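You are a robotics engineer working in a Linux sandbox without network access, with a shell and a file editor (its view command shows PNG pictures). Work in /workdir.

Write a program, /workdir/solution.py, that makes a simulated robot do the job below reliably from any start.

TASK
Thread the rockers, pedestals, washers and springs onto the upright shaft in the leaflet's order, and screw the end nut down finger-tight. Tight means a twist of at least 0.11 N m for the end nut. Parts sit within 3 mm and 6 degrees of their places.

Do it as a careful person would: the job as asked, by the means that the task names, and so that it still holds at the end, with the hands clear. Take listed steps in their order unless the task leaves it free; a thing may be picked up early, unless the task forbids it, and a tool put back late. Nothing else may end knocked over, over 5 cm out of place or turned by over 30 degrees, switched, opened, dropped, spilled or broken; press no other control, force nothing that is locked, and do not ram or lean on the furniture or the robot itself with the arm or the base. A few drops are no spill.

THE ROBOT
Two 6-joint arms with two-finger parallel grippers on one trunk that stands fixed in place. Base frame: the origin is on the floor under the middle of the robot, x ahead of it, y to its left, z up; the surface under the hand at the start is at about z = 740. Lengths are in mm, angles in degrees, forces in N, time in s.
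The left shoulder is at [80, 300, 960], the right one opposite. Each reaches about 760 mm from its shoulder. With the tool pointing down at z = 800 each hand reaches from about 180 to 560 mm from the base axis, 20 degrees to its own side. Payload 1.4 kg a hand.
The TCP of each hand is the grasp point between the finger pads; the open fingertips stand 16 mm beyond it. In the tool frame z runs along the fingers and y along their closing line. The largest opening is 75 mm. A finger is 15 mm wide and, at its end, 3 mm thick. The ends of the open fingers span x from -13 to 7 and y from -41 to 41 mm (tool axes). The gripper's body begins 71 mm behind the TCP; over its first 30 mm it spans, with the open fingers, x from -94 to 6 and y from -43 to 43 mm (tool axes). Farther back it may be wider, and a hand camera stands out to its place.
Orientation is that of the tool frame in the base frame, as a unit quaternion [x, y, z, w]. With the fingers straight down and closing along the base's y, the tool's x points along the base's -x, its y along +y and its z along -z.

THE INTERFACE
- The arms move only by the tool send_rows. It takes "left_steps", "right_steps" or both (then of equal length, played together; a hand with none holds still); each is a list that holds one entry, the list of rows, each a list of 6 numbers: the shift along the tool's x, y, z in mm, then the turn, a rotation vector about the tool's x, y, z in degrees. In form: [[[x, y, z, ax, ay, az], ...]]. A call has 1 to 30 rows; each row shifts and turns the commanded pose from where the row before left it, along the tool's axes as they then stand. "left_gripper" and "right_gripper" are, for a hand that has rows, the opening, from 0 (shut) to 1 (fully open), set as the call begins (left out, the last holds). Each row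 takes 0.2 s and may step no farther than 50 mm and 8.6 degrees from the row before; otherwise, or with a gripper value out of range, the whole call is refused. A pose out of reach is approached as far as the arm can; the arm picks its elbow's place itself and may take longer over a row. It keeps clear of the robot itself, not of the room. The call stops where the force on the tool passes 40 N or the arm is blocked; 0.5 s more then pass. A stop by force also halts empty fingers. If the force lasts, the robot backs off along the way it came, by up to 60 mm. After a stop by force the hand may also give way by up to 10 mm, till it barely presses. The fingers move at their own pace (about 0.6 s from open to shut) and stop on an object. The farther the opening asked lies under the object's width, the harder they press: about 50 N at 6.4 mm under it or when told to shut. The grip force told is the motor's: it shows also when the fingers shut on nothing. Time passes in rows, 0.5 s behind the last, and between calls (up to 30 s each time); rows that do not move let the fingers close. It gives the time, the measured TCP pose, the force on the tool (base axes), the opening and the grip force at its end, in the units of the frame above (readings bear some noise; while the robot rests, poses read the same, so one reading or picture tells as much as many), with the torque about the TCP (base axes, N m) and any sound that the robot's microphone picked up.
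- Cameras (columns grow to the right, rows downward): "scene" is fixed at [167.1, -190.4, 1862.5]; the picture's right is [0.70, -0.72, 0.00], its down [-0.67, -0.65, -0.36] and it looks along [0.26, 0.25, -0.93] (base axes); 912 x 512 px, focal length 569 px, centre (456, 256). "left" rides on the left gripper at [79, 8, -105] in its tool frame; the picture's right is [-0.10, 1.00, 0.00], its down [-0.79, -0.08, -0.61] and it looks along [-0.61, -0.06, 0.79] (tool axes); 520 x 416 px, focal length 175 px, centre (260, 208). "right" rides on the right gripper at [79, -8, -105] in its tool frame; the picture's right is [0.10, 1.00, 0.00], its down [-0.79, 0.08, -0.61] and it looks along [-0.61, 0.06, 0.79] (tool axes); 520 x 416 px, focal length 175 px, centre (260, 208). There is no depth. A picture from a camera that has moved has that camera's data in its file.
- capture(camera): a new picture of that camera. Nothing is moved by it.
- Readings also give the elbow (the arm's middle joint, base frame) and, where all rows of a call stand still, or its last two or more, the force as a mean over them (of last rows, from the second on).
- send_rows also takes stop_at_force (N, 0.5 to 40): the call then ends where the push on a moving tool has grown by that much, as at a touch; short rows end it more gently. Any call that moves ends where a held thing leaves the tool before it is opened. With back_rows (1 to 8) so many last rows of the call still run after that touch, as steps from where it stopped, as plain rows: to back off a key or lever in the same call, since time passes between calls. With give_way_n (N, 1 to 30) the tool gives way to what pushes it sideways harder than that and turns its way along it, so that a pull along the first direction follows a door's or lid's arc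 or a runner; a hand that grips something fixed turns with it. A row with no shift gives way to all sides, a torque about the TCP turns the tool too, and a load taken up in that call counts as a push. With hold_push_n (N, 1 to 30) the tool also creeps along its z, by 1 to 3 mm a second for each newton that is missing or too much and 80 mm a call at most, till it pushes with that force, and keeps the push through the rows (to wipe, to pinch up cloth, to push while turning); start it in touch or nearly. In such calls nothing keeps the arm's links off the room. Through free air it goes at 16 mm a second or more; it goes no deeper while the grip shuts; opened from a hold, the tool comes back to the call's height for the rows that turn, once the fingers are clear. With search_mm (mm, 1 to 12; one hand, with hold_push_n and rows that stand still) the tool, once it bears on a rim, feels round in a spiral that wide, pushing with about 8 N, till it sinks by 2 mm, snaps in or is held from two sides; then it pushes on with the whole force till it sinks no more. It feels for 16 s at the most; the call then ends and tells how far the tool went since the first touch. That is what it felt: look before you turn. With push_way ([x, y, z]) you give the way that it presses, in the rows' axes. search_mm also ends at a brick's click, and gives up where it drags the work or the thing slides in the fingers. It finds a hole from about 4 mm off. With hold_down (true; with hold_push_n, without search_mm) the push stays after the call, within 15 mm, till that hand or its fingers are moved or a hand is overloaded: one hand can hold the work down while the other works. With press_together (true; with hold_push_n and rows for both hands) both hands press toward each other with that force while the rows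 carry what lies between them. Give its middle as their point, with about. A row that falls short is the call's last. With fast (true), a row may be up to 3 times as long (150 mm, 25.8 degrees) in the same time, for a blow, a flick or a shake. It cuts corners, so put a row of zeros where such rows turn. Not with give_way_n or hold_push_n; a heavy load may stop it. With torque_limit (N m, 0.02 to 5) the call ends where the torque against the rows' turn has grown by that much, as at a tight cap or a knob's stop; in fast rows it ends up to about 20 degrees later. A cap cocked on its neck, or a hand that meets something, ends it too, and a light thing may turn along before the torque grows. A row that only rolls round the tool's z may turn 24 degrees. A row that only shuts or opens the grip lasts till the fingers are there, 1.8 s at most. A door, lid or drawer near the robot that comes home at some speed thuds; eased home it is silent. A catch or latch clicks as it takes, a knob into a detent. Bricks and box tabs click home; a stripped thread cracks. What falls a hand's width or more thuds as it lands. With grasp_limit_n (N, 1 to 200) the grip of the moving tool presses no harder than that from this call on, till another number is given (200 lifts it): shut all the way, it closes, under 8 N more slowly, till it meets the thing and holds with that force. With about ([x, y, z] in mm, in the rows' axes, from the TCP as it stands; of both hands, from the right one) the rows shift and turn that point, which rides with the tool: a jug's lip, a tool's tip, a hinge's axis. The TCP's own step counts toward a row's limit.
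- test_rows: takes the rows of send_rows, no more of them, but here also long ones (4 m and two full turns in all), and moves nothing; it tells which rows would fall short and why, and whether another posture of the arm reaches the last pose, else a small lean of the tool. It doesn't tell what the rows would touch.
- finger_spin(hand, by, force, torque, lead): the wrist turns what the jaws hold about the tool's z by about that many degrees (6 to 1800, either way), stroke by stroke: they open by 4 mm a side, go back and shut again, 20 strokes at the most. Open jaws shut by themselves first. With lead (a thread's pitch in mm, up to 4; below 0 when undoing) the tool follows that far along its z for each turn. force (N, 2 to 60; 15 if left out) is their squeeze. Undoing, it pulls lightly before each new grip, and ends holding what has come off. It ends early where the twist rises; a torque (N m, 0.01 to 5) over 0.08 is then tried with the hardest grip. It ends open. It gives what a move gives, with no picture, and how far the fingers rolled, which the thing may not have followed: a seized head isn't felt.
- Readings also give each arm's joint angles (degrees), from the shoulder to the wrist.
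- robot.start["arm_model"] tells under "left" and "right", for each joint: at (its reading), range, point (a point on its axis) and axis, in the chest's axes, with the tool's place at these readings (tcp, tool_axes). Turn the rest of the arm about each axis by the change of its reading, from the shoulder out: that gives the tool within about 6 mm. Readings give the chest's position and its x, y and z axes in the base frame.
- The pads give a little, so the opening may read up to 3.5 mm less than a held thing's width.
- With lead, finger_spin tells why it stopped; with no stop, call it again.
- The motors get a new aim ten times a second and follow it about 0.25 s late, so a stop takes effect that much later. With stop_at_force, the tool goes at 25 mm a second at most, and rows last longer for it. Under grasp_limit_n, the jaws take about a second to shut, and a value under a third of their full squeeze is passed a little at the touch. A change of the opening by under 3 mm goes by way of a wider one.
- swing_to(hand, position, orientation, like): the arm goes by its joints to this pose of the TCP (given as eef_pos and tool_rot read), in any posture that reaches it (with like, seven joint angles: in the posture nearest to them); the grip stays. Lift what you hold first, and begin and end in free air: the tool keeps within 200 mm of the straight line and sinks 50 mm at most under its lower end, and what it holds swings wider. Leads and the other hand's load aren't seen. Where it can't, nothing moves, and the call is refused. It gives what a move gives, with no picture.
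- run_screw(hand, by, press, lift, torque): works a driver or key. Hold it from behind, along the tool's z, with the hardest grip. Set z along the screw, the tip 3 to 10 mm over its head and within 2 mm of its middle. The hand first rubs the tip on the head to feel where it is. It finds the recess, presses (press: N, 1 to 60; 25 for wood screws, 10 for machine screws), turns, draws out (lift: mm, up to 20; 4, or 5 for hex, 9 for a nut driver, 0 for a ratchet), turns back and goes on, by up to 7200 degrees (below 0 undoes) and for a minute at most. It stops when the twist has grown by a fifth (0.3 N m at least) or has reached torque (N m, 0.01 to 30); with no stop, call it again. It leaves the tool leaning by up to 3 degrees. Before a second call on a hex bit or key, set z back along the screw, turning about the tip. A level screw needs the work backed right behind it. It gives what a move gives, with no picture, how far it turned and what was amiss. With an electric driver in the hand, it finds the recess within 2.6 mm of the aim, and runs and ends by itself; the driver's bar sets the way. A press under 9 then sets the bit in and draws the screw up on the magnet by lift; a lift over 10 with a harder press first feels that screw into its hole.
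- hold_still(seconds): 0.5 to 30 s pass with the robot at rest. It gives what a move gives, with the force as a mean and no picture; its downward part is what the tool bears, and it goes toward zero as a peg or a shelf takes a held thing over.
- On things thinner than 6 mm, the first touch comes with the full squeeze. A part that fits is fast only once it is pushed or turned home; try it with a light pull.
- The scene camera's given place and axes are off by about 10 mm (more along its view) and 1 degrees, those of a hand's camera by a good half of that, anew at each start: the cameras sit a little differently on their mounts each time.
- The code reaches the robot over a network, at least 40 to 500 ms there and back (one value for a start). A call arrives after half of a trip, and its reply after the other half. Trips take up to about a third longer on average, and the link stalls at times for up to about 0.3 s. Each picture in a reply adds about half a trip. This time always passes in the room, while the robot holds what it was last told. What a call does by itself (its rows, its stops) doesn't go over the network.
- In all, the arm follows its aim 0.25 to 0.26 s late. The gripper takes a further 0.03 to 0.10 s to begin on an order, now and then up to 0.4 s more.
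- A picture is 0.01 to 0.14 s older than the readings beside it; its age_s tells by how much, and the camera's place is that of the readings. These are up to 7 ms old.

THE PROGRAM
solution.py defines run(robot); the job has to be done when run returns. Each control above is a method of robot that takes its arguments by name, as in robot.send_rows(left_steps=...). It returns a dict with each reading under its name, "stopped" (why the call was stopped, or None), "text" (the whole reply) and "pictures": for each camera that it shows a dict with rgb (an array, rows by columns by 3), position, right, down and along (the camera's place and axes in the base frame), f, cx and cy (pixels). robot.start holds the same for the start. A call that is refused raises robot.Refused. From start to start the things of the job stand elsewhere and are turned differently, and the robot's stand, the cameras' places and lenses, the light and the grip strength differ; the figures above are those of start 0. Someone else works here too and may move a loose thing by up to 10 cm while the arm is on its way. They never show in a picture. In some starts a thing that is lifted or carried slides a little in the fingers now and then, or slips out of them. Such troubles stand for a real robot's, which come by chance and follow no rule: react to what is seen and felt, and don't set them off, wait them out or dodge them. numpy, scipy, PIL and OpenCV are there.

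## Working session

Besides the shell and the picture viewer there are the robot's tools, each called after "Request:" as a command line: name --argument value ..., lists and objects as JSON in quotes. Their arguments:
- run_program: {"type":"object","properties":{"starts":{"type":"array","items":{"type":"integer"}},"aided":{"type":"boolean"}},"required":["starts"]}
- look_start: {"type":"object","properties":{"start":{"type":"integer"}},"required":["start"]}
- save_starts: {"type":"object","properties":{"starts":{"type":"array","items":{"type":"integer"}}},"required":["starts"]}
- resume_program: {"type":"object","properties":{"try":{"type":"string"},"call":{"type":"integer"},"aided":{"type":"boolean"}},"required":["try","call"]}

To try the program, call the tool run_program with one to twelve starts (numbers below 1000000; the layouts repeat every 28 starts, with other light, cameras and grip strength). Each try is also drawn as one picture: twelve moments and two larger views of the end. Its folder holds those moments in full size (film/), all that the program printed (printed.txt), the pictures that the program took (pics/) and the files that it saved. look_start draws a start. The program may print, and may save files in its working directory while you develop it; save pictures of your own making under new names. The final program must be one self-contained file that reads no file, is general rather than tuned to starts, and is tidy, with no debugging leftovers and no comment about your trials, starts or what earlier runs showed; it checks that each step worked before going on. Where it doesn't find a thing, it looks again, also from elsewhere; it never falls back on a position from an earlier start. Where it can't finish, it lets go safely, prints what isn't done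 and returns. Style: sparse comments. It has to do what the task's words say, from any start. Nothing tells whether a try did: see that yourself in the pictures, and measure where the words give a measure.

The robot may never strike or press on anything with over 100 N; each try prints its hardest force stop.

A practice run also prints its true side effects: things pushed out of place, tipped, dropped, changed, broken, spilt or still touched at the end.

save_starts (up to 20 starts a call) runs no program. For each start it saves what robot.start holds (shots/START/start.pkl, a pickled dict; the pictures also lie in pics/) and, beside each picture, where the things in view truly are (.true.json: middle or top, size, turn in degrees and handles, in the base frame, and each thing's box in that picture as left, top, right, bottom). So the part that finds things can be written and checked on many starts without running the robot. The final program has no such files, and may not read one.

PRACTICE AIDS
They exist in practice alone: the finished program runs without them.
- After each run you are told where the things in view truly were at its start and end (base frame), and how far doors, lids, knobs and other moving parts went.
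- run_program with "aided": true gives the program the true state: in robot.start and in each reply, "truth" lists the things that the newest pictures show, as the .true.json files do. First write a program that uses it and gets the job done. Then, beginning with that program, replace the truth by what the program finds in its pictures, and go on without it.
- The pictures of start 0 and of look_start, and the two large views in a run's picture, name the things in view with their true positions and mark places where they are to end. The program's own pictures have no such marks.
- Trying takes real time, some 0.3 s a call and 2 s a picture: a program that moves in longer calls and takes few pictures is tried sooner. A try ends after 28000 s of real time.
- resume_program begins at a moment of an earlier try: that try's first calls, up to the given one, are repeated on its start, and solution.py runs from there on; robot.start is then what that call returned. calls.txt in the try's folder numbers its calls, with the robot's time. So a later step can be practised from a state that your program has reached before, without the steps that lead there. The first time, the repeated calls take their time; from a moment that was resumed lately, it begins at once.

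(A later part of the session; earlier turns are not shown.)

```bash
cd /workdir && cat src/d_arm.py src/e_bench.py
```

```text
# ---------------------------------------------------------------- arms

FINGER = np.array([[4, 2, 12.5, 2.5], [-4, 2, 12.5, 2.5], [4, 3, 4, 4], [-8, 3, 4, 4], [4, 5, -8, 6], [-15, 5, -8, 6],
                   [2, 8, -24, 9], [-23, 8, -24, 9], [-2, 12, -46, 14], [-34, 12, -46, 14]], float)
BODY = np.array([[-80, 29, -85, 15], [-80, -29, -85, 15], [-80, 0, -85, 15], [-8, 29, -85, 15], [-8, -29, -85, 15],
                 [-44, 0, -112, 48], [-44, 0, -150, 42], [35, 0, -125, 20], [72, 10, -118, 24], [72, -10, -118, 24]], float)
FULL_OPENING = 75.0
WAIST_PLAY = 0.13
SAG = np.array([0, 0.35, 0.1, 1.0, 1.0, 0]) / 300


def axes_of(picture):
    return Rotation.from_matrix(np.c_[picture["right"], picture["down"], picture["along"]]).as_matrix()


class Arm:
    """One arm. Poses are true ones: the readings are corrected by the errors that the survey finds."""

    def __init__(self, robot, name):
        start = robot.start
        self.robot, self.name, self.side = robot, name, 1 if name == "left" else -1
        self.chain = Chain(start["arm_model"][name], np.array(start["chest position"]))
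        self.error = np.zeros(16)
        self.offsets, self.base, self.camera_shift, self.camera_turn, self.softness = np.split(self.error, [6, 9, 12, 15])
        self.waist = self.chain.at[0]
        self.take(start)
        p, R = self.aim = self.reading
        picture = start["pictures"][name]
        self.eye, self.lens = R.T @ (picture["position"] - p), R.T @ axes_of(picture)
        self.bias = np.zeros(6)

    def take(self, reply):
        self.reading = (np.array(reply[self.name + "_eef_pos"]),
                        Rotation.from_quat(reply[self.name + "_tool_rot"]).as_matrix())
        self.width = reply[self.name + "_gripper_width"]
        self.motors = self.chain.solve(*self.reading)
        self.waist = np.clip(self.waist, self.motors[0] - WAIST_PLAY, self.motors[0] + WAIST_PLAY)

    def sag(self, q):
        """How far the hand's weight usually bends each joint, beyond what it does at the start."""
        def levers(q):
            p, R, points, axes = self.chain.frames(q)
            return (np.cross(UP, (p + R @ [-30, 0, -110])[..., None, :] - points) * axes).sum(-1)
        return SAG * (levers(q) - levers(self.chain.at))

    def drift(self, q):
        return self.offsets + (1 + self.softness) * self.sag(q)

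    @property
    def joints(self):
        return np.r_[self.waist, self.motors[1:]] + self.drift(self.motors)

    @property
    def pose(self):
        return self.place(self.joints)

    def place(self, q):
        p, R = self.chain.pose(q)
        return p + self.base, R

    def solve(self, p, R):
        return self.chain.solve(p - self.base, R)

    def margin(self, q):
        return np.minimum(self.chain.margin(q), self.chain.margin(q - self.offsets))

    def spheres(self, q, width):
        """Centres and radii of spheres that cover the fingers, the hand, the wrist and the forearm."""
        p, R, points, _ = self.chain.frames(q)
        fingers = np.concatenate([FINGER, FINGER * [1, -1, 1, 1]])
        spread = np.sign(fingers[:, 1:2]) * [0, 0.5, 0] * np.asarray(width, float)[..., None, None]
        elbow, bend, motor = (points[..., i, :] for i in (2, 3, 4))
        wrist = p + R @ self.chain.R.T @ (self.chain.wrist - self.chain.tcp)
        links = [wrist, 1.5 * motor - 0.5 * wrist] + [bend + share * (elbow - bend) for share in (0, 0.25, 0.5)]
        hand = [p[..., None, :] + local @ np.swapaxes(R, -1, -2) for local in (fingers[:, :3] + spread, BODY[:, :3])]
        return (np.concatenate(hand + [np.stack(links, -2)], -2) + self.base,
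                np.r_[fingers[:, 3], BODY[:, 3], 40, 42, 52, 45, 45])

    def locate(self, view):
        """Sets the view's pose, and how that changes with this arm's errors."""
        p, R, points, axes = self.chain.frames(view.joints + self.drift(view.joints))
        eye = p + R @ (self.eye + self.camera_shift)
        view.eye = eye + self.base + view.slack[:3]
        view.R = rotation(view.slack[3:]) @ R @ rotation(self.camera_turn) @ self.lens
        view.tool = p + self.base, R
        by_joint = np.c_[np.radians(np.cross(axes, eye - points)), axes].T
        view.motion = np.c_[by_joint, np.eye(6, 3), np.kron(np.eye(2), R), by_joint @ self.sag(view.joints)]

    def look(self, picture=None):
        picture = picture or self.robot.capture(camera=self.name)["pictures"][self.name]
        R = axes_of(picture) @ self.lens.T
        view = View(picture, self, np.r_[self.waist, self.chain.solve(picture["position"] - R @ self.eye, R)[1:]])
        self.locate(view)
        view.blind = view.mask(make_hand(self.width), *view.tool[::-1], 4 if self.error.any() else 8)
        return view

    def send(self, poses, step, opening=None, **options):
        """Plays rows through poses as the arm reads them; returns why it stopped, if it did."""
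        rows = []
        for p, R in poses:
            p0, R0 = self.aim
            turn = turn_of(R0.T @ R)
            n = int(max(norm(p - p0) / step, norm(turn) / 8.4)) + 1
            rows += [np.r_[(R0 @ rotation(turn * k / n)).T @ (p - p0) / n, turn / n].tolist() for k in range(n)]
            self.aim = p, R
        if opening is not None:
            options[self.name + "_gripper"] = float(np.clip(opening / FULL_OPENING, 0, 1))
        for first in range(0, len(rows), 30):
            reply = self.robot.send_rows(**{self.name + "_steps": [rows[first:first + 30]]}, **options)
            self.take(reply)
            if reply["stopped"] or "commanded pose is now" in reply["text"]:
                self.aim, self.bias = self.reading, np.zeros(6)
                return reply["stopped"] or "the arm fell short"
        return None

    def command(self, p, R):
        q = self.solve(p, R)
        p, R = self.chain.pose(q - self.drift(q))
        return p + self.bias[:3], rotation(self.bias[3:]) @ R

    def go(self, *poses, step=25.0, **options):
        """Straight moves through true poses."""
        stopped = self.send([self.command(p, R) for p, R in poses], step, **options)
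        if stopped:
            raise Trouble(f"the {self.name} arm stopped: {stopped}")

    def sweep(self, path, step=36.0, **options):
        """A move through joint angles, from free air."""
        if norm(self.aim[0] - self.reading[0]) > 22 or norm(turn_of(self.aim[1].T @ self.reading[1])) > 6:
            self.aim = self.reading  # The robot has backed off by itself after a stop.
        dense = np.vstack([np.linspace(a, b, 40) for a, b in zip(path, path[1:])])
        dense -= self.drift(dense)
        p, R = self.chain.pose(dense)
        turns = norm(turn_of(np.swapaxes(R[:-1], 1, 2) @ R[1:]))
        rows = np.r_[0, np.cumsum(np.maximum(norm(np.diff(p, axis=0)) / step, turns / 7.5)) + 1e-6]
        marks = np.r_[np.linspace(0, rows[-1], int(rows[-1]) + 2)[1:-1], max(rows[-1] - 0.25, 0), rows[-1]]
        q = np.stack([np.interp(np.sort(marks), rows, column) for column in dense.T], -1)
        self.bias = np.zeros(6)
        stopped = self.send(zip(*self.chain.pose(q)), 49.0, **options)
        if stopped:
            raise Trouble(f"the {self.name} arm stopped: {stopped}")
        swings = dense[:, 0] - dense[-1, 0]
        for swing in swings[np.abs(swings) > 1][-1:]:
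            self.waist = self.motors[0] + WAIST_PLAY * np.sign(swing)

    def miss(self, p, R):
        here, axes = self.pose
        return np.r_[p - here, turn_of(R @ axes.T)]

    def trim(self, p, R):
        """Leads the command by what the soft joints fall short of this pose."""
        self.bias = np.clip(self.bias + self.miss(p, R) * [0.85, 0.85, 0.85, 0.6, 0.6, 0.6], -22, 22)

    def settle(self, p, R, within=(0.8, 0.8, 1.5), tries=3):
        for _ in range(tries):
            miss = self.miss(p, R)
            if (np.abs(miss[:3]) < within).all() and norm(miss[3:]) < 1.0:
                break
            self.trim(p, R)
            self.go((p, R), step=5)

    def lower(self, p, R, height=14.0):
        """Comes down to a pose, the last part slowly and with the joints' lag allowed for."""
        self.go((p + (height + 8) * UP, R), (p + height * UP, R), step=16)
        self.trim(p + height * UP, R)
        self.go((p, R), step=5)

    def grip(self, opening, force=None):
        options = {} if force is None else {"grasp_limit_n": force}
        self.send([self.aim], 1.0, opening, **options)
        return self.width


# ---------------------------------------------------------------- the bench

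CELLS = np.dstack(np.meshgrid(np.arange(150.0, 960, 10), np.arange(-750.0, 760, 10), [TABLE], indexing="ij"))


@dataclass(eq=False)
class Thing:
    name: str
    R: np.ndarray
    t: np.ndarray
    sightings: list = field(default_factory=list)
    kind: str = ""

    @property
    def shape(self):
        return SHAPES[self.name]

    @property
    def middle(self):
        return self.t + self.R @ self.shape.middle


def at_cells(image, points):
    index = np.round((points[..., :2] - CELLS[0, 0, :2]) / 10).astype(int)
    index = np.clip(index, 0, np.array(image.shape) - 1)
    return image[index[..., 0], index[..., 1]]


def distance_from(cells):
    return 10 * cv2.distanceTransform((~cells).astype(np.uint8), cv2.DIST_L2, 5) - 5


class Bench:
    """What is known to stand on the table, and how the arms get around it."""

    def __init__(self, robot):
        self.arms = [Arm(robot, "left"), Arm(robot, "right")]
        self.things, self.gone, self.stack, self.fixture = [], [], [], None
        self.bare = np.zeros(CELLS.shape[:2], bool)
        self.to_wall = self.to_edge = np.full(CELLS.shape[:2], 1e3)

    @property
    def top(self):
        return COLLAR + sum(part.shape.height for part in self.stack)

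    def on_axis(self, z):
        return np.r_[self.fixture.t[:2], z]

    def forget(self, thing):
        self.things.remove(thing)
        self.gone.append(thing)

    def map_table(self, views):
        """Whatever lies beyond the table that has been seen counts as a wall."""
        for view in views:
            sharp = view.shows(CELLS) & (norm(CELLS - view.eye) < 3.2 * (view.eye[2] - TABLE))
            self.bare |= sharp & (view.sample(view.table, view.project(CELLS)[0]) > 0.7)
        table = self.bare.copy()
        for thing in self.things:
            table |= thing.shape.distance((CELLS.reshape(-1, 3) + UP - thing.t) @ thing.R).reshape(table.shape) < 25
        table = cv2.morphologyEx(table.astype(np.uint8), cv2.MORPH_OPEN, np.ones((3, 3), np.uint8))
        table = cv2.morphologyEx(table, cv2.MORPH_CLOSE, np.ones((9, 9), np.uint8))
        _, patches = cv2.connectedComponents(table, connectivity=4)
        table = patches == at_cells(patches, self.fixture.t)
        self.to_edge = distance_from(~table)
        self.to_wall = distance_from(~table & (CELLS[..., 0] > 600))

    def clearance(self, arm, q, width, skip=(), load=None, landing=False):
        """The least gap between the arm and its surroundings, for each row of joint angles."""
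        centres, radii = arm.spheres(q, width)
        if load is not None:
            p, R = arm.place(q)
            points = load.shape.points[::len(load.shape.points) // 24] @ load.R.T + load.t
            centres = np.concatenate([p[:, None] + points @ np.swapaxes(R, 1, 2), centres], 1)
            radii = np.r_[np.full(len(points), 2.0), radii]
        x, y, z = np.moveaxis(centres, -1, 0)
        low = landing & (radii < 7)
        gaps = np.min([z - TABLE + 60 * low, np.maximum(x - 170, z - 930), arm.side * y + 290, 630 - np.abs(y),
                       np.maximum(at_cells(self.to_wall, centres), z - 1070)], 0)
        for thing in self.things + self.stack:
            if thing not in skip:
                near = norm(centres - thing.middle) < thing.shape.radius + 40 + radii
                near &= z - radii < (thing.shape.points @ thing.R[2]).max() + thing.t[2] + 40
                gaps[near] = np.minimum(gaps[near], thing.shape.distance((centres[near] - thing.t) @ thing.R))
        return np.minimum((gaps - radii).min(1), 40)

    def route(self, arm, goal, width, load=None, gap=16.0):
        """Joint angles to pass on a clear way to the goal."""
        start = arm.joints
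        ends = self.clearance(arm, np.array([start, goal]), width, load=load)
        near = []
        for p, R in map(arm.place, (start, goal)):
            back, rise = grid([0, 70, 140], [-60, 0, 60, 130])
            near.append(arm.solve(p - back[:, None] * forward(heading_of(R)) + rise[:, None] * UP, R))
        x, y, z, heading = grid([330, 430], [0, 170, 320], [860, 1000], [-60, -10])
        far = arm.solve(np.c_[x, arm.side * y, z], tool(arm.side * heading, 35))
        nodes = np.vstack([start, goal, *near, far])
        free = (arm.margin(nodes) > 0) & (self.clearance(arm, nodes, width, load=load) > gap)
        nodes = nodes[np.r_[True, True, free[2:]]]
        places = arm.place(nodes)[0]
        length = norm(places[:, None] - places) + 2 * norm(nodes[:, None] - nodes) + 30
        checked = set()
        while True:
            cost, before = dijkstra(length, indices=1, return_predecessors=True)
            if not np.isfinite(cost[0]):
                raise Trouble(f"no clear way for the {arm.name} arm")
            way = [0]
            while way[-1] != 1:
                way.append(before[way[-1]])
            legs = [leg for leg in zip(way, way[1:]) if leg not in checked]
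            if not legs:
                return nodes[way]
            for a, b in legs:
                q = np.linspace(nodes[a], nodes[b], int(length[a, b] / 20) + 2)
                eased = (ends + 0.15 * norm(arm.place(q)[0][:, None] - places[:2])).min(1) - 1.5
                checked.add((a, b))
                if (self.clearance(arm, q, width, load=load) < np.minimum(gap, eased)).any():
                    length[a, b] = length[b, a] = np.inf
                    break

    def travel(self, arm, p, R, opening=None, load=None, gap=16.0):
        """Takes one arm to a pose, with the other one out of its way."""
        for other in self.arms:
            if other is not arm:
                self.park(other)
        way = self.route(arm, arm.solve(p, R), max(arm.width, opening or 0), load, gap)
        arm.sweep(way, 36.0 if load is None else 28.0, opening=opening)

    def park(self, arm):
        p, R = parking(arm)
        if norm(arm.pose[0] - p) > 50:
            arm.sweep(self.route(arm, arm.solve(p, R), FULL_OPENING), opening=FULL_OPENING)

    def look_at(self, spot, arms=None, height=210.0, gap=25.0):
        """A picture from a clear place that shows this spot of the table."""
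        heading, tilt = grid(np.arange(-105, 106, 15), [0, 12, 24, 36])
        R = tool(heading, tilt)
        eye = np.r_[spot[:2], TABLE + height] - height * np.tan(np.radians(tilt + 16))[:, None] * forward(heading)
        choices = []
        for arm in arms or self.arms:
            p = eye - R @ arm.eye
            q = arm.solve(p, R)
            score = 0.5 * np.minimum(arm.margin(q), 25) - tilt - 0.04 * norm(p - arm.pose[0])
            usable = (arm.margin(q) > 4) & (self.clearance(arm, q, FULL_OPENING) > gap)
            choices += [(score[i], arm, p[i], R[i]) for i in np.flatnonzero(usable)]
        if not choices:
            return None
        _, arm, p, R = max(choices, key=lambda choice: choice[0])
        self.travel(arm, p, R, FULL_OPENING, gap=gap)
        return arm.look()

    def screens(self, view, thing, load=None):
        """The things that may hide a part of this one."""
        ray, (p, R) = unit(thing.middle - view.eye), view.tool
        held = [] if load is None else [(load.shape, R @ load.R, p + R @ load.t)]
        return held + [(other.shape, other.R, other.t) for other in self.things + self.stack if other is not thing
                       and norm(np.cross(other.middle - view.eye, ray)) < other.shape.radius + thing.shape.radius
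                       and (other.middle - thing.middle) @ ray < other.shape.radius + thing.shape.radius]


def parking(arm):
    return np.array([330.0, arm.side * 400, 930]), tool(arm.side * 20, 10)
```

```bash
cd /workdir && cat src/f_survey.py src/g_plan.py
```

```text
# ---------------------------------------------------------------- survey

ORDER = ["inlet rocker", "plain pedestal", "exhaust rocker", "washer", "spring", "washer",
         "inlet rocker", "oil pedestal", "exhaust rocker", "washer", "spring", "washer",
         "inlet rocker", "plain pedestal", "exhaust rocker", "washer", "nut"]
ARM_SPREAD = np.r_[np.repeat([0.7, 3.0, 4.0, 4.5, 0.5], 3), 0.6]
VIEW_SPREAD = np.array([0.6, 0.6, 0.5, 0.17, 0.17, 0.15])
SURVEY_RING = [(330, 290, 930, -80, 12), (430, 310, 950, -45, 42), (450, 330, 930, -5, 25), (340, 370, 920, 45, 10)]
UPRIGHT = np.eye(3)


def family(name):
    return name.split()[-1]


def adjust(arms, views, things, scales):
    """Fits the arms' errors, the things' places and some slack in each view to all sightings."""
    blocks = ([(arm, arm.error, ARM_SPREAD) for arm in arms] + [(view, view.slack, VIEW_SPREAD) for view in views]
              + [(thing, np.zeros(3), np.full(3, 50.0)) for thing in things])
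    ends = np.cumsum([len(value) for _, value, _ in blocks])
    index = {id(owner): np.arange(end - len(value), end) for (owner, value, _), end in zip(blocks, ends)}
    prior = np.diag(1 / np.concatenate([spread for _, _, spread in blocks]))
    for arm in arms:
        # The errors turn the hand far more than they shift its tip.
        p, _, points, axes = arm.chain.frames(arm.chain.at)
        at = index[id(arm)]
        prior[np.ix_(at[6:9], at[:6])] = np.radians(np.cross(axes, p - points)).T / ARM_SPREAD[6]
    for scale in scales:
        H = prior.T @ prior
        g = -H @ np.concatenate([value for _, value, _ in blocks])
        for thing in things:
            period = thing.shape.period
            for seen in thing.sightings:
                view, twist = seen.view, yaw_of(seen.R @ thing.R.T)
                R = yawed(twist - (wrap(twist, period) if period else 0)) @ thing.R
                placed = seen.points @ R.T + thing.t
                miss = ((seen.pixels - view.project(placed)[0]) * seen.normals).sum(1)
                G = view.gradient(placed, seen.normals)
                by_view = -np.c_[G, np.radians(np.cross(placed - view.eye, G))]
                by_yaw = np.radians(np.cross(placed - thing.t, G))[:, 2] * bool(period)
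                J = np.c_[by_view @ view.motion, by_view, G[:, :2], by_yaw]
                weights = seen.weights / (1 + np.average(miss ** 2, weights=seen.weights + 1e-9) / scale ** 2) ** 2
                at = np.concatenate([index[id(owner)] for owner in (view.arm, view, thing)])
                H[np.ix_(at, at)] += (J.T * weights) @ J
                g[at] += (J.T * weights) @ miss
        step = np.linalg.solve(H, g)
        for owner, value, _ in blocks[:len(arms) + len(views)]:
            value += step[index[id(owner)]]
        for view in views:
            view.arm.locate(view)
        for thing in things:
            dx, dy, turn = step[index[id(thing)]]
            thing.R, thing.t = yawed(turn) @ thing.R, thing.t + [dx, dy, 0]


def cluster(found, gate):
    """Groups the sightings of several views into things."""
    things = []
    for seen, pixel in sorted(found, key=lambda pair: norm(pair[0].t - pair[0].view.eye)):
        t, period = seen.view.on_plane(pixel, TABLE), seen.shape.period
        reach = gate * (2 if seen.name in ("fixture", "rack") else 1)
        same = [thing for thing in things if family(thing.name) == family(seen.name) and norm(thing.t - t) < reach
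                and all(other.view is not seen.view for other in thing.sightings)
                and (not period or abs(wrap(yaw_of(seen.R @ thing.R.T), period)) < 20)]
        if same:
            min(same, key=lambda thing: norm(thing.t - t)).sightings.append(seen)
        else:
            things.append(Thing(seen.name, yawed(yaw_of(seen.R)), t, [seen]))
    return things


def evidence(thing, views, edges=True):
    """Agreement of colours, the table's share around and the edges' support; near views count most."""
    rows = [(1e-9, -1, 0, 0)]
    for view in views:
        _, mean, around, share = view.judge(thing.shape, thing.R, thing.t)
        if share > 0.6 and norm(thing.middle - view.eye) < 600:
            support = view.track(thing.name, thing.R, thing.t, [2, 2, 1, 0.5, 0.5, 3], reaches=(1.5,)).support if edges else 0
            rows.append((share / norm(thing.middle - view.eye) ** 2, mean, around, support))
    rows = np.array(rows)
    return np.average(rows[:, 1:], 0, rows[:, 0])


def overlap(a, b):
    return a.shape.distance((b.middle[None] * [1, 1, 0] + (b.t[2] + 4) * UP - a.t) @ a.R)[0] < 8


def shade(rocker, views):
    """A rocker's brightness against the table around it."""
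    top = np.array([[x, y, 15] for x in (20, 25, 30, 35) for y in (-2, 0, 1.5)]) @ rocker.R.T + rocker.t
    around = level(circle(60) + rocker.t[:2], TABLE)
    shades = []
    for view in views:
        bare = view.shows(around) & (view.sample(view.table, view.project(around)[0][None])[0] > 0.7)
        if view.shows(top).all() and bare.sum() > 5 and norm(rocker.t - view.eye) < 2.2 * (view.eye[2] - TABLE):
            shades.append(view.brightness(top) - view.brightness(around[bare]))
    return np.median(shades) if shades else 0.0


def nipple(pedestal, views):
    """Above zero where the oil nipple shows."""
    return sum(view.judge(SHAPES["oil pedestal"], pedestal.R, pedestal.t)[0]
               - view.judge(SHAPES["pedestal"], pedestal.R, pedestal.t)[0] for view in views)


class Survey:
    """Finds the fixture and the parts, and from them the errors of the arms and cameras."""

    def __init__(self, bench):
        self.bench, self.views, self.found = bench, [], []
        self.registered, self.divide = 0, 0.0

    def add(self, view):
        if view is not None:
            view.read_colours()
            self.views.append(view)
            for seen in view.detect([(name, UPRIGHT) for name in SHAPES]):
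                self.found.append((seen, view.project(seen.t)[0]))

    def register(self):
        bench, self.registered = self.bench, len(self.views)
        for gate in (45, 25, 14):
            things = cluster([pair for pair in self.found if pair[0].name != "rack"], gate)
            adjust(bench.arms, self.views, things, gate / np.array([2, 4, 8, 14]))
        racks = [Thing("rack", rack.R, rack.t + shift * rack.R[:, 1]) for shift in range(-64, 65, 8)
                 for rack in cluster([pair for pair in self.found if pair[0].name == "rack"], 25)]
        things += sorted(racks, key=lambda rack: evidence(rack, self.views, False)[0])[-1:]
        bench.things = []
        self.refine(things, 6)
        rated = [(thing, *evidence(thing, self.views)) for thing in things]
        for thing, mean, around, support in sorted(rated, key=lambda r: -r[3] - 0.2 * r[1] - (r[0].name == "fixture")):
            if mean > 0.1 and around > 0.5 and support > 0.47 and not any(
                    overlap(other, thing) or other.name == thing.name == "fixture" for other in bench.things):
                bench.things.append(thing)
        bench.fixture = next((thing for thing in bench.things if thing.name == "fixture"), None)
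        if bench.fixture is None:
            return
        for rack in [thing for thing in bench.things if thing.name == "rack"]:
            washers = [Thing("washer", UPRIGHT, rack.t + rack.R @ peg) for peg in PEGS]
            bench.things += [washer for washer in washers if evidence(washer, self.views, False)[0] > -0.6]
        self.sort_out()
        self.refine(bench.things, 3)
        bench.things = [thing for thing in bench.things if thing.sightings or thing.name in ("washer", "rack", "fixture")]
        bench.map_table(self.views)

    def refine(self, things, leeway):
        """Follows each thing's edges in every view that shows it, and fits everything to them."""
        for thing in things:
            views = [view for view in self.views if thing.name == "fixture" or (
                view.shows(thing.middle) and norm(thing.middle - view.eye) < 500)]
            tracked = [view.track(thing.name, thing.R, thing.t, [leeway, leeway, 2, 0.7, 0.7, leeway],
                                  self.bench.screens(view, thing)) for view in views]
            thing.sightings = [seen for seen in tracked if seen.support > 0.5 and len(seen.points) > 20]
        adjust(self.bench.arms, self.views, things, (6, 3, 1.5, 1, 1))

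    def learn(self, view, load=None):
        """Adds a view of the known things to the fit."""
        bench, kept = self.bench, copy(view)
        kept.slack = np.zeros(6)
        for thing in bench.things:
            if thing is bench.fixture or (view.shows(thing.middle) and norm(thing.middle - view.eye) < 450):
                seen = kept.track(thing.name, thing.R, thing.t, [3, 3, 1.5, 0.6, 0.6, 2], bench.screens(view, thing, load))
                if seen.support > 0.6 and len(seen.points) > 20:
                    thing.sightings.append(seen)
        kept.rgb = kept.contrast = kept.blind = None
        self.views.append(kept)
        adjust(bench.arms, self.views, bench.things + bench.gone, (4, 2, 1))
        for part in bench.stack:
            part.t = bench.on_axis(part.t[2])
        view.arm.locate(view)

    def classify(self, thing, views):
        """Tells a light rocker from a dark one and the oil pedestal from a plain one."""
        thing.kind = thing.name
        if thing.name == "rocker":
            thing.kind = "inlet rocker" if shade(thing, views) > self.divide else "exhaust rocker"
        elif family(thing.name) == "pedestal":
            thing.name, thing.kind = ("oil pedestal",) * 2 if nipple(thing, views) > 0 else ("pedestal", "plain pedestal")

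    def sort_out(self):
        shades = [shade(thing, self.views) for thing in self.bench.things if thing.name == "rocker"]
        self.divide = np.median(shades) if len(shades) == 6 else 0.0
        for thing in self.bench.things:
            self.classify(thing, self.views)

    def seek(self, lost):
        """Looks for a part around its last place, and then all over the table."""
        bench = self.bench
        ring = [lost.t[:2] + 120 * forward(angle)[:2] for angle in range(0, 360, 90)]
        for spot in [lost.t[:2]] + ring + sorted(SEARCH, key=lambda spot: norm(spot - lost.t[:2])):
            view = bench.look_at(np.array(spot))
            if view is not None:
                self.learn(view)
                view.read_colours()
                for seen in sorted(self.candidates(view, lost.name), key=lambda seen: norm(seen.t - lost.t)):
                    found = self.confirm(seen)
                    if found is not None:
                        bench.things.append(found)
                        if found.kind == lost.kind:
                            return

    def candidates(self, view, name):
        """Sightings of this shape that no known thing accounts for."""
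        bench = self.bench
        sightings = view.detect([(other, UPRIGHT) for other in SHAPES])
        for rack in [thing for thing in bench.things if thing.name == "rack" and name == "washer"]:
            sightings += [view.track(name, UPRIGHT, rack.t + rack.R @ peg, [1.5, 1.5, 1, 0.5, 0.5, 0]) for peg in PEGS]
        return [seen for seen in sightings if family(seen.name) == family(name) and seen.support > 0.5
                and not any(overlap(other, Thing(name, seen.R, seen.t)) for other in bench.things if other.name != "rack")]

    def confirm(self, seen):
        """The thing behind a sighting, if a second picture shows it too."""
        t = np.r_[seen.t[:2], TABLE if seen.t[2] < TABLE + 8 else TABLE + PEGS[0, 2]]
        view = self.bench.look_at(t, height=170.0) or seen.view
        view.read_colours()
        seen = view.track(seen.name, yawed(yaw_of(seen.R)), t, [4, 4, 1, 0.5, 0.5, 5])
        if seen.support < 0.55:
            return None
        found = Thing(seen.name, yawed(yaw_of(seen.R)), np.r_[seen.t[:2], t[2]])
        self.classify(found, [view])
        return found

    def missing(self):
        kinds = [thing.kind for thing in self.bench.things]
        return [kind for kind in dict.fromkeys(ORDER) if kinds.count(kind) < ORDER.count(kind)]

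    def doubtful(self):
        return [thing for thing in self.bench.things if thing.name != "washer" and
                sum((250 / norm(thing.middle - seen.view.eye)) ** 2 for seen in thing.sightings) < 1]

    def run(self):
        bench = self.bench
        for arm in bench.arms:
            self.add(arm.look(arm.robot.start["pictures"][arm.name]))
        for arm in bench.arms:
            for x, y, z, heading, tilt in SURVEY_RING:
                arm.sweep([arm.joints, arm.solve(np.array([x, arm.side * y, z]), tool(arm.side * heading, tilt))])
                self.add(arm.look())
        self.register()
        if bench.fixture is None:
            raise Trouble("the fixture is nowhere to be seen")
        shaft = bench.fixture.t * [1, 1, 0]
        for arm in bench.arms:
            for x, y in ((-170, 40), (130, 150)):
                self.add(bench.look_at(shaft + [x, arm.side * y, 0], [arm], gap=30.0))
        self.register()
        for thing in self.doubtful():
            self.add(bench.look_at(thing.t))
        for spot in [None] + SEARCH:
            if spot and self.missing():
                self.add(bench.look_at(np.array(spot)))
            if len(self.views) > self.registered:
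                self.register()
        self.calibrate()

    def calibrate(self):
        """Pictures from postures like those of the job."""
        bench = self.bench
        for arm in bench.arms:
            poses = [(np.array([430, arm.side * 290, 850]), heading) for heading in (75, -80)]
            poses += [(bench.on_axis(z) - back * forward(arm.side * heading), heading)
                      for heading, back, z in ((-65, 110, 860), (-65, 45, 1050), (-10, 45, 1050))]
            for p, heading in poses:
                R = tool(arm.side * heading, 50)
                q = arm.solve(p, R)[None]
                if arm.margin(q) > 2 and bench.clearance(arm, q, FULL_OPENING) > 14:
                    bench.travel(arm, p, R, FULL_OPENING, gap=25.0)
                    self.learn(arm.look())


SEARCH = [(700, -200), (700, 100), (520, -430), (520, 430), (340, -220), (340, 220), (680, -400), (680, 350),
          (520, -200), (520, 200), (330, 0), (330, -450), (330, 450)]


# ---------------------------------------------------------------- grasps and plans

HOVER = 75.0
OVER_TIP = TIP + 18
LEANING = (44, 47, 50, 52, 54)
STEEP = (0, 15, 30)


@dataclass(frozen=True)
class Grasp:
    """Where the pads meet a part, and the hand's heading, both in the part's frame."""
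    centre: tuple
    heading: float
    width: float
    tips: float
    tilts: tuple = STEEP + LEANING
    threads: bool = True
    cost: float = 0.0
    lead: float = 5.5

    @property
    def opening(self):
        return self.width + 14 if self.width else 0

    def pose(self, t, yaw, tilt):
        """The tool's pose on a level part, with the fingertips as far over its underside as `tips` says."""
        heading, lean = yaw + self.heading, np.radians(tilt)
        rise = self.tips + np.maximum(14 * np.cos(lean) + 6 * np.sin(lean), 15 * np.cos(lean))
        p = t + yawed(yaw) @ [*self.centre, 0] + np.multiply.outer(rise, UP)
        lead = np.interp(tilt, (0, 50, 54), (0, 5.5, self.lead))
        return p - np.asarray(lead)[..., None] * forward(heading), tool(heading, tilt)


def body_gap(p, R, axis):
    """How far the upper edge of the gripper's body stays from the shaft; infinite where it stays over the tip."""
    corner = p + R @ [-94, 0, -71]
    return (axis - corner) @ forward(heading_of(R)) - 7.5 if corner[2] < TIP + 12 else np.inf


def pedestal_grasps(length):
    grasps = [Grasp((0, -25.5), 90, 54, 4.5), Grasp((0, -25.5), 270, 54, 4.5, threads=False, cost=2),
              Grasp((0, -2), 270, 32, 4.5, threads=False), Grasp((0, -2), 90, 32, 4.5, (0, 15), False, 1)]
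    if length < 60:
        grasps += [Grasp((0, -7.5), heading, length, 4.5, threads=False, cost=2) for heading in (0, 180)]
    return grasps


GRASPS = {
    "rocker": [Grasp((0, 0), end + skew, 30, 4.2, cost=abs(skew) / 8, lead=9)
               for end in (0, 180) for skew in range(-20, 21, 10)],
    "pedestal": pedestal_grasps(47),
    "oil pedestal": pedestal_grasps(67),
    "spring": [Grasp((0, 0), heading, 26, 6.5, lead=9) for heading in range(-180, 180, 15)],
    "washer": [Grasp((0, 0), heading, 32, -4.6, lead=9) for heading in range(-180, 180, 15)],
    "nut": [Grasp((0, 0), heading, 19, 5.6) for heading in range(-180, 180, 60)],
}


@dataclass
class Plan:
    score: float
    arm: Arm
    grasp: Grasp
    tilt: float
    goal: tuple = None

    def pose(self, thing):
        return self.grasp.pose(thing.t, yaw_of(thing.R), self.tilt)


def best(plans):
    return max(plans, key=lambda plan: plan.score, default=None)


class Planner:
    """Chooses how to take a part: straight to the shaft, or first to a better place on the table."""

    def __init__(self, bench):
        self.bench = bench

    @property
    def target_yaw(self):
        return wrap(yaw_of(self.bench.fixture.R), 180) - 90

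    def rate(self, arm, p, R, width, skip, lifts=(0, 25, HOVER)):
        """How comfortably the hand can come down to these poses; minus infinity where it can't."""
        joints = [arm.solve(p + lift * UP, R) for lift in lifts]
        margin = np.min([arm.margin(q) for q in joints], 0)
        usable = margin > 2
        gap = np.zeros(len(p))
        if usable.any():
            gap[usable] = np.min([self.bench.clearance(arm, q[usable], width, skip, landing=True) for q in joints], 0)
        return np.where(usable & (gap > 2.5), np.minimum(margin, 16) + 1.5 * np.minimum(gap, 10) - 31, -np.inf)

    @property
    def turning_height(self):
        return min(self.bench.top + 16, SHOULDER - 7)

    def at_shaft(self, arm, grasp, yaws, z, tilt):
        bench = self.bench
        p, R = grasp.pose(bench.on_axis(z), yaws, tilt)
        return self.rate(arm, p, R, grasp.opening, [bench.fixture] + bench.stack, (0,))

    def shaft_yaws(self, arm, name, grasp, tilt):
        """A rating of this grasp at the shaft, and the part's best yaws over the tip and on the stack."""
        seat, low = self.bench.on_axis(self.bench.top), self.turning_height
        yaws = arm.side * np.arange(-85.0, 26, 5) - grasp.heading
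        ends = np.full(len(yaws), self.target_yaw) if SHAPES[name].period == 360 else yaws
        turns = wrap(ends - yaws)
        stages = [(yaws, OVER_TIP), (yaws, low), (ends - turns / 2, low), (ends, low + 10), (ends, seat[2])]
        rating = np.min([self.at_shaft(arm, grasp, *stage, tilt) for stage in stages], 0)
        usable = (np.abs(turns) < 60) & (body_gap(*grasp.pose(seat, 0.0, tilt), seat) > 3)
        rating = np.where(usable, rating - np.abs(turns) / 8, -np.inf)
        i = rating.argmax()
        return rating[i], (ends[i] - turns[i], ends[i])

    def holds(self, thing, threading):
        """The ways to take a thing where it lies."""
        plans = []
        for arm in self.bench.arms:
            for grasp in GRASPS[thing.name]:
                tilts = np.array(LEANING if threading else grasp.tilts, float)
                if grasp.threads or not threading:
                    p, R = grasp.pose(thing.t, np.full(len(tilts), yaw_of(thing.R)), tilts)
                    rating = self.rate(arm, p, R, grasp.opening, [thing])
                    plans += [Plan(score - grasp.cost, arm, grasp, tilt)
                              for score, tilt in zip(rating, tilts) if score > -np.inf]
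        return plans

    def direct(self, thing):
        plans, at_shaft = [], {}
        for plan in self.holds(thing, True):
            key = plan.arm, plan.tilt, plan.grasp if thing.shape.period == 360 else None
            if key not in at_shaft:
                at_shaft[key] = self.shaft_yaws(plan.arm, thing.name, plan.grasp, plan.tilt)[0]
            rating = at_shaft[key]
            if rating > -np.inf:
                score = plan.score + 0.6 * rating - 0.4 * abs(plan.tilt - 50)
                plans.append(replace(plan, score=score))
        return best(plans)

    def room(self, thing, spots):
        """How far these spots are from the table's edge and from all other things."""
        others = [other.shape.distance((spots + 5 * UP - other.t) @ other.R)
                  for other in self.bench.things if other is not thing]
        return np.min(others + [at_cells(self.bench.to_edge, spots) - 15], 0)

    def staging(self, thing):
        """Free places and turns on the table, rated by how well the part goes to the shaft from there."""
        x, y = grid(np.arange(320, 561, 40), np.arange(-360, 361, 40))
        spots = np.c_[x, y, np.full(len(x), TABLE)]
        spots = spots[self.room(thing, spots) > thing.shape.radius + 16]
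        index, yaws = grid(np.arange(len(spots)), np.arange(0, max(thing.shape.period, 1), 15))
        places, scores = spots[index.astype(int)], np.full(len(yaws), -np.inf)
        for arm in self.bench.arms:
            for grasp in GRASPS[thing.name][::1 if thing.shape.period else 2]:
                for tilt in (50, 54) if grasp.threads else ():
                    rating = self.shaft_yaws(arm, thing.name, grasp, tilt)[0]
                    if rating > -np.inf:
                        here = self.rate(arm, *grasp.pose(places, yaws, tilt), grasp.opening, [thing], (0, HOVER))
                        scores = np.maximum(scores, here + 0.6 * rating - grasp.cost)
                        break
        if np.isfinite(scores).any():
            off = np.abs(wrap(yaws[:, None] - np.unique(yaws[np.isfinite(scores)]))).min(1)
            scores = np.where(np.isfinite(scores), scores, -60 - off / 6 - norm(places[:, :2] - [400, 0]) / 15)
        return places, yaws, scores

    def restage(self, thing, holds=None):
        holds = holds or sorted(self.holds(thing, False), key=lambda plan: -plan.score)
        if not holds:
            return None
        places, yaws, scores = self.staging(thing)
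        plans = []
        for plan in holds[:24]:
            p, R = plan.grasp.pose(places, yaws, plan.tilt)
            total = scores + self.rate(plan.arm, p, R, plan.grasp.opening, [thing], (0, HOVER))
            total -= norm(places - thing.t) / 80
            if np.isfinite(total).any():
                i = total.argmax()
                plans.append(replace(plan, score=plan.score + total[i], goal=(places[i], yaws[i])))
        return best(plans)

    def drag(self, thing):
        """A pull along the table with the shut fingertips in the part's bore."""
        plans, others = [], [other for other in self.bench.things if other is not thing]
        for arm, heading, veer in product(self.bench.arms, range(-90, 91, 15), (-30, 0, 30)):
            grasp = Grasp((0, 0), heading - yaw_of(thing.R), 0, thing.shape.height - 9)
            tilts = np.array([20.0, 35, 50, 56, 62])
            p, R = grasp.pose(thing.t, np.full(len(tilts), yaw_of(thing.R)), tilts)
            pull = -90 * forward(heading + veer)
            rating = np.minimum(self.rate(arm, p, R, 0, [thing], (0, 45)), self.rate(arm, p + pull, R, 0, [thing], (0, 45)))
            if rating.max() > -np.inf:
                swept = np.vstack([thing.shape.points @ thing.R.T + thing.t + pull * share for share in (0.3, 0.6, 1)])
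                gap = min(other.shape.distance((swept - other.t) @ other.R).min() for other in others)
                if at_cells(self.bench.to_edge, thing.t + pull) > 60:
                    score = rating.max() + 2 * min(gap, 12) - abs(veer) / 10
                    plans.append(Plan(score, arm, grasp, tilts[rating.argmax()], pull))
        return best(plans)
```

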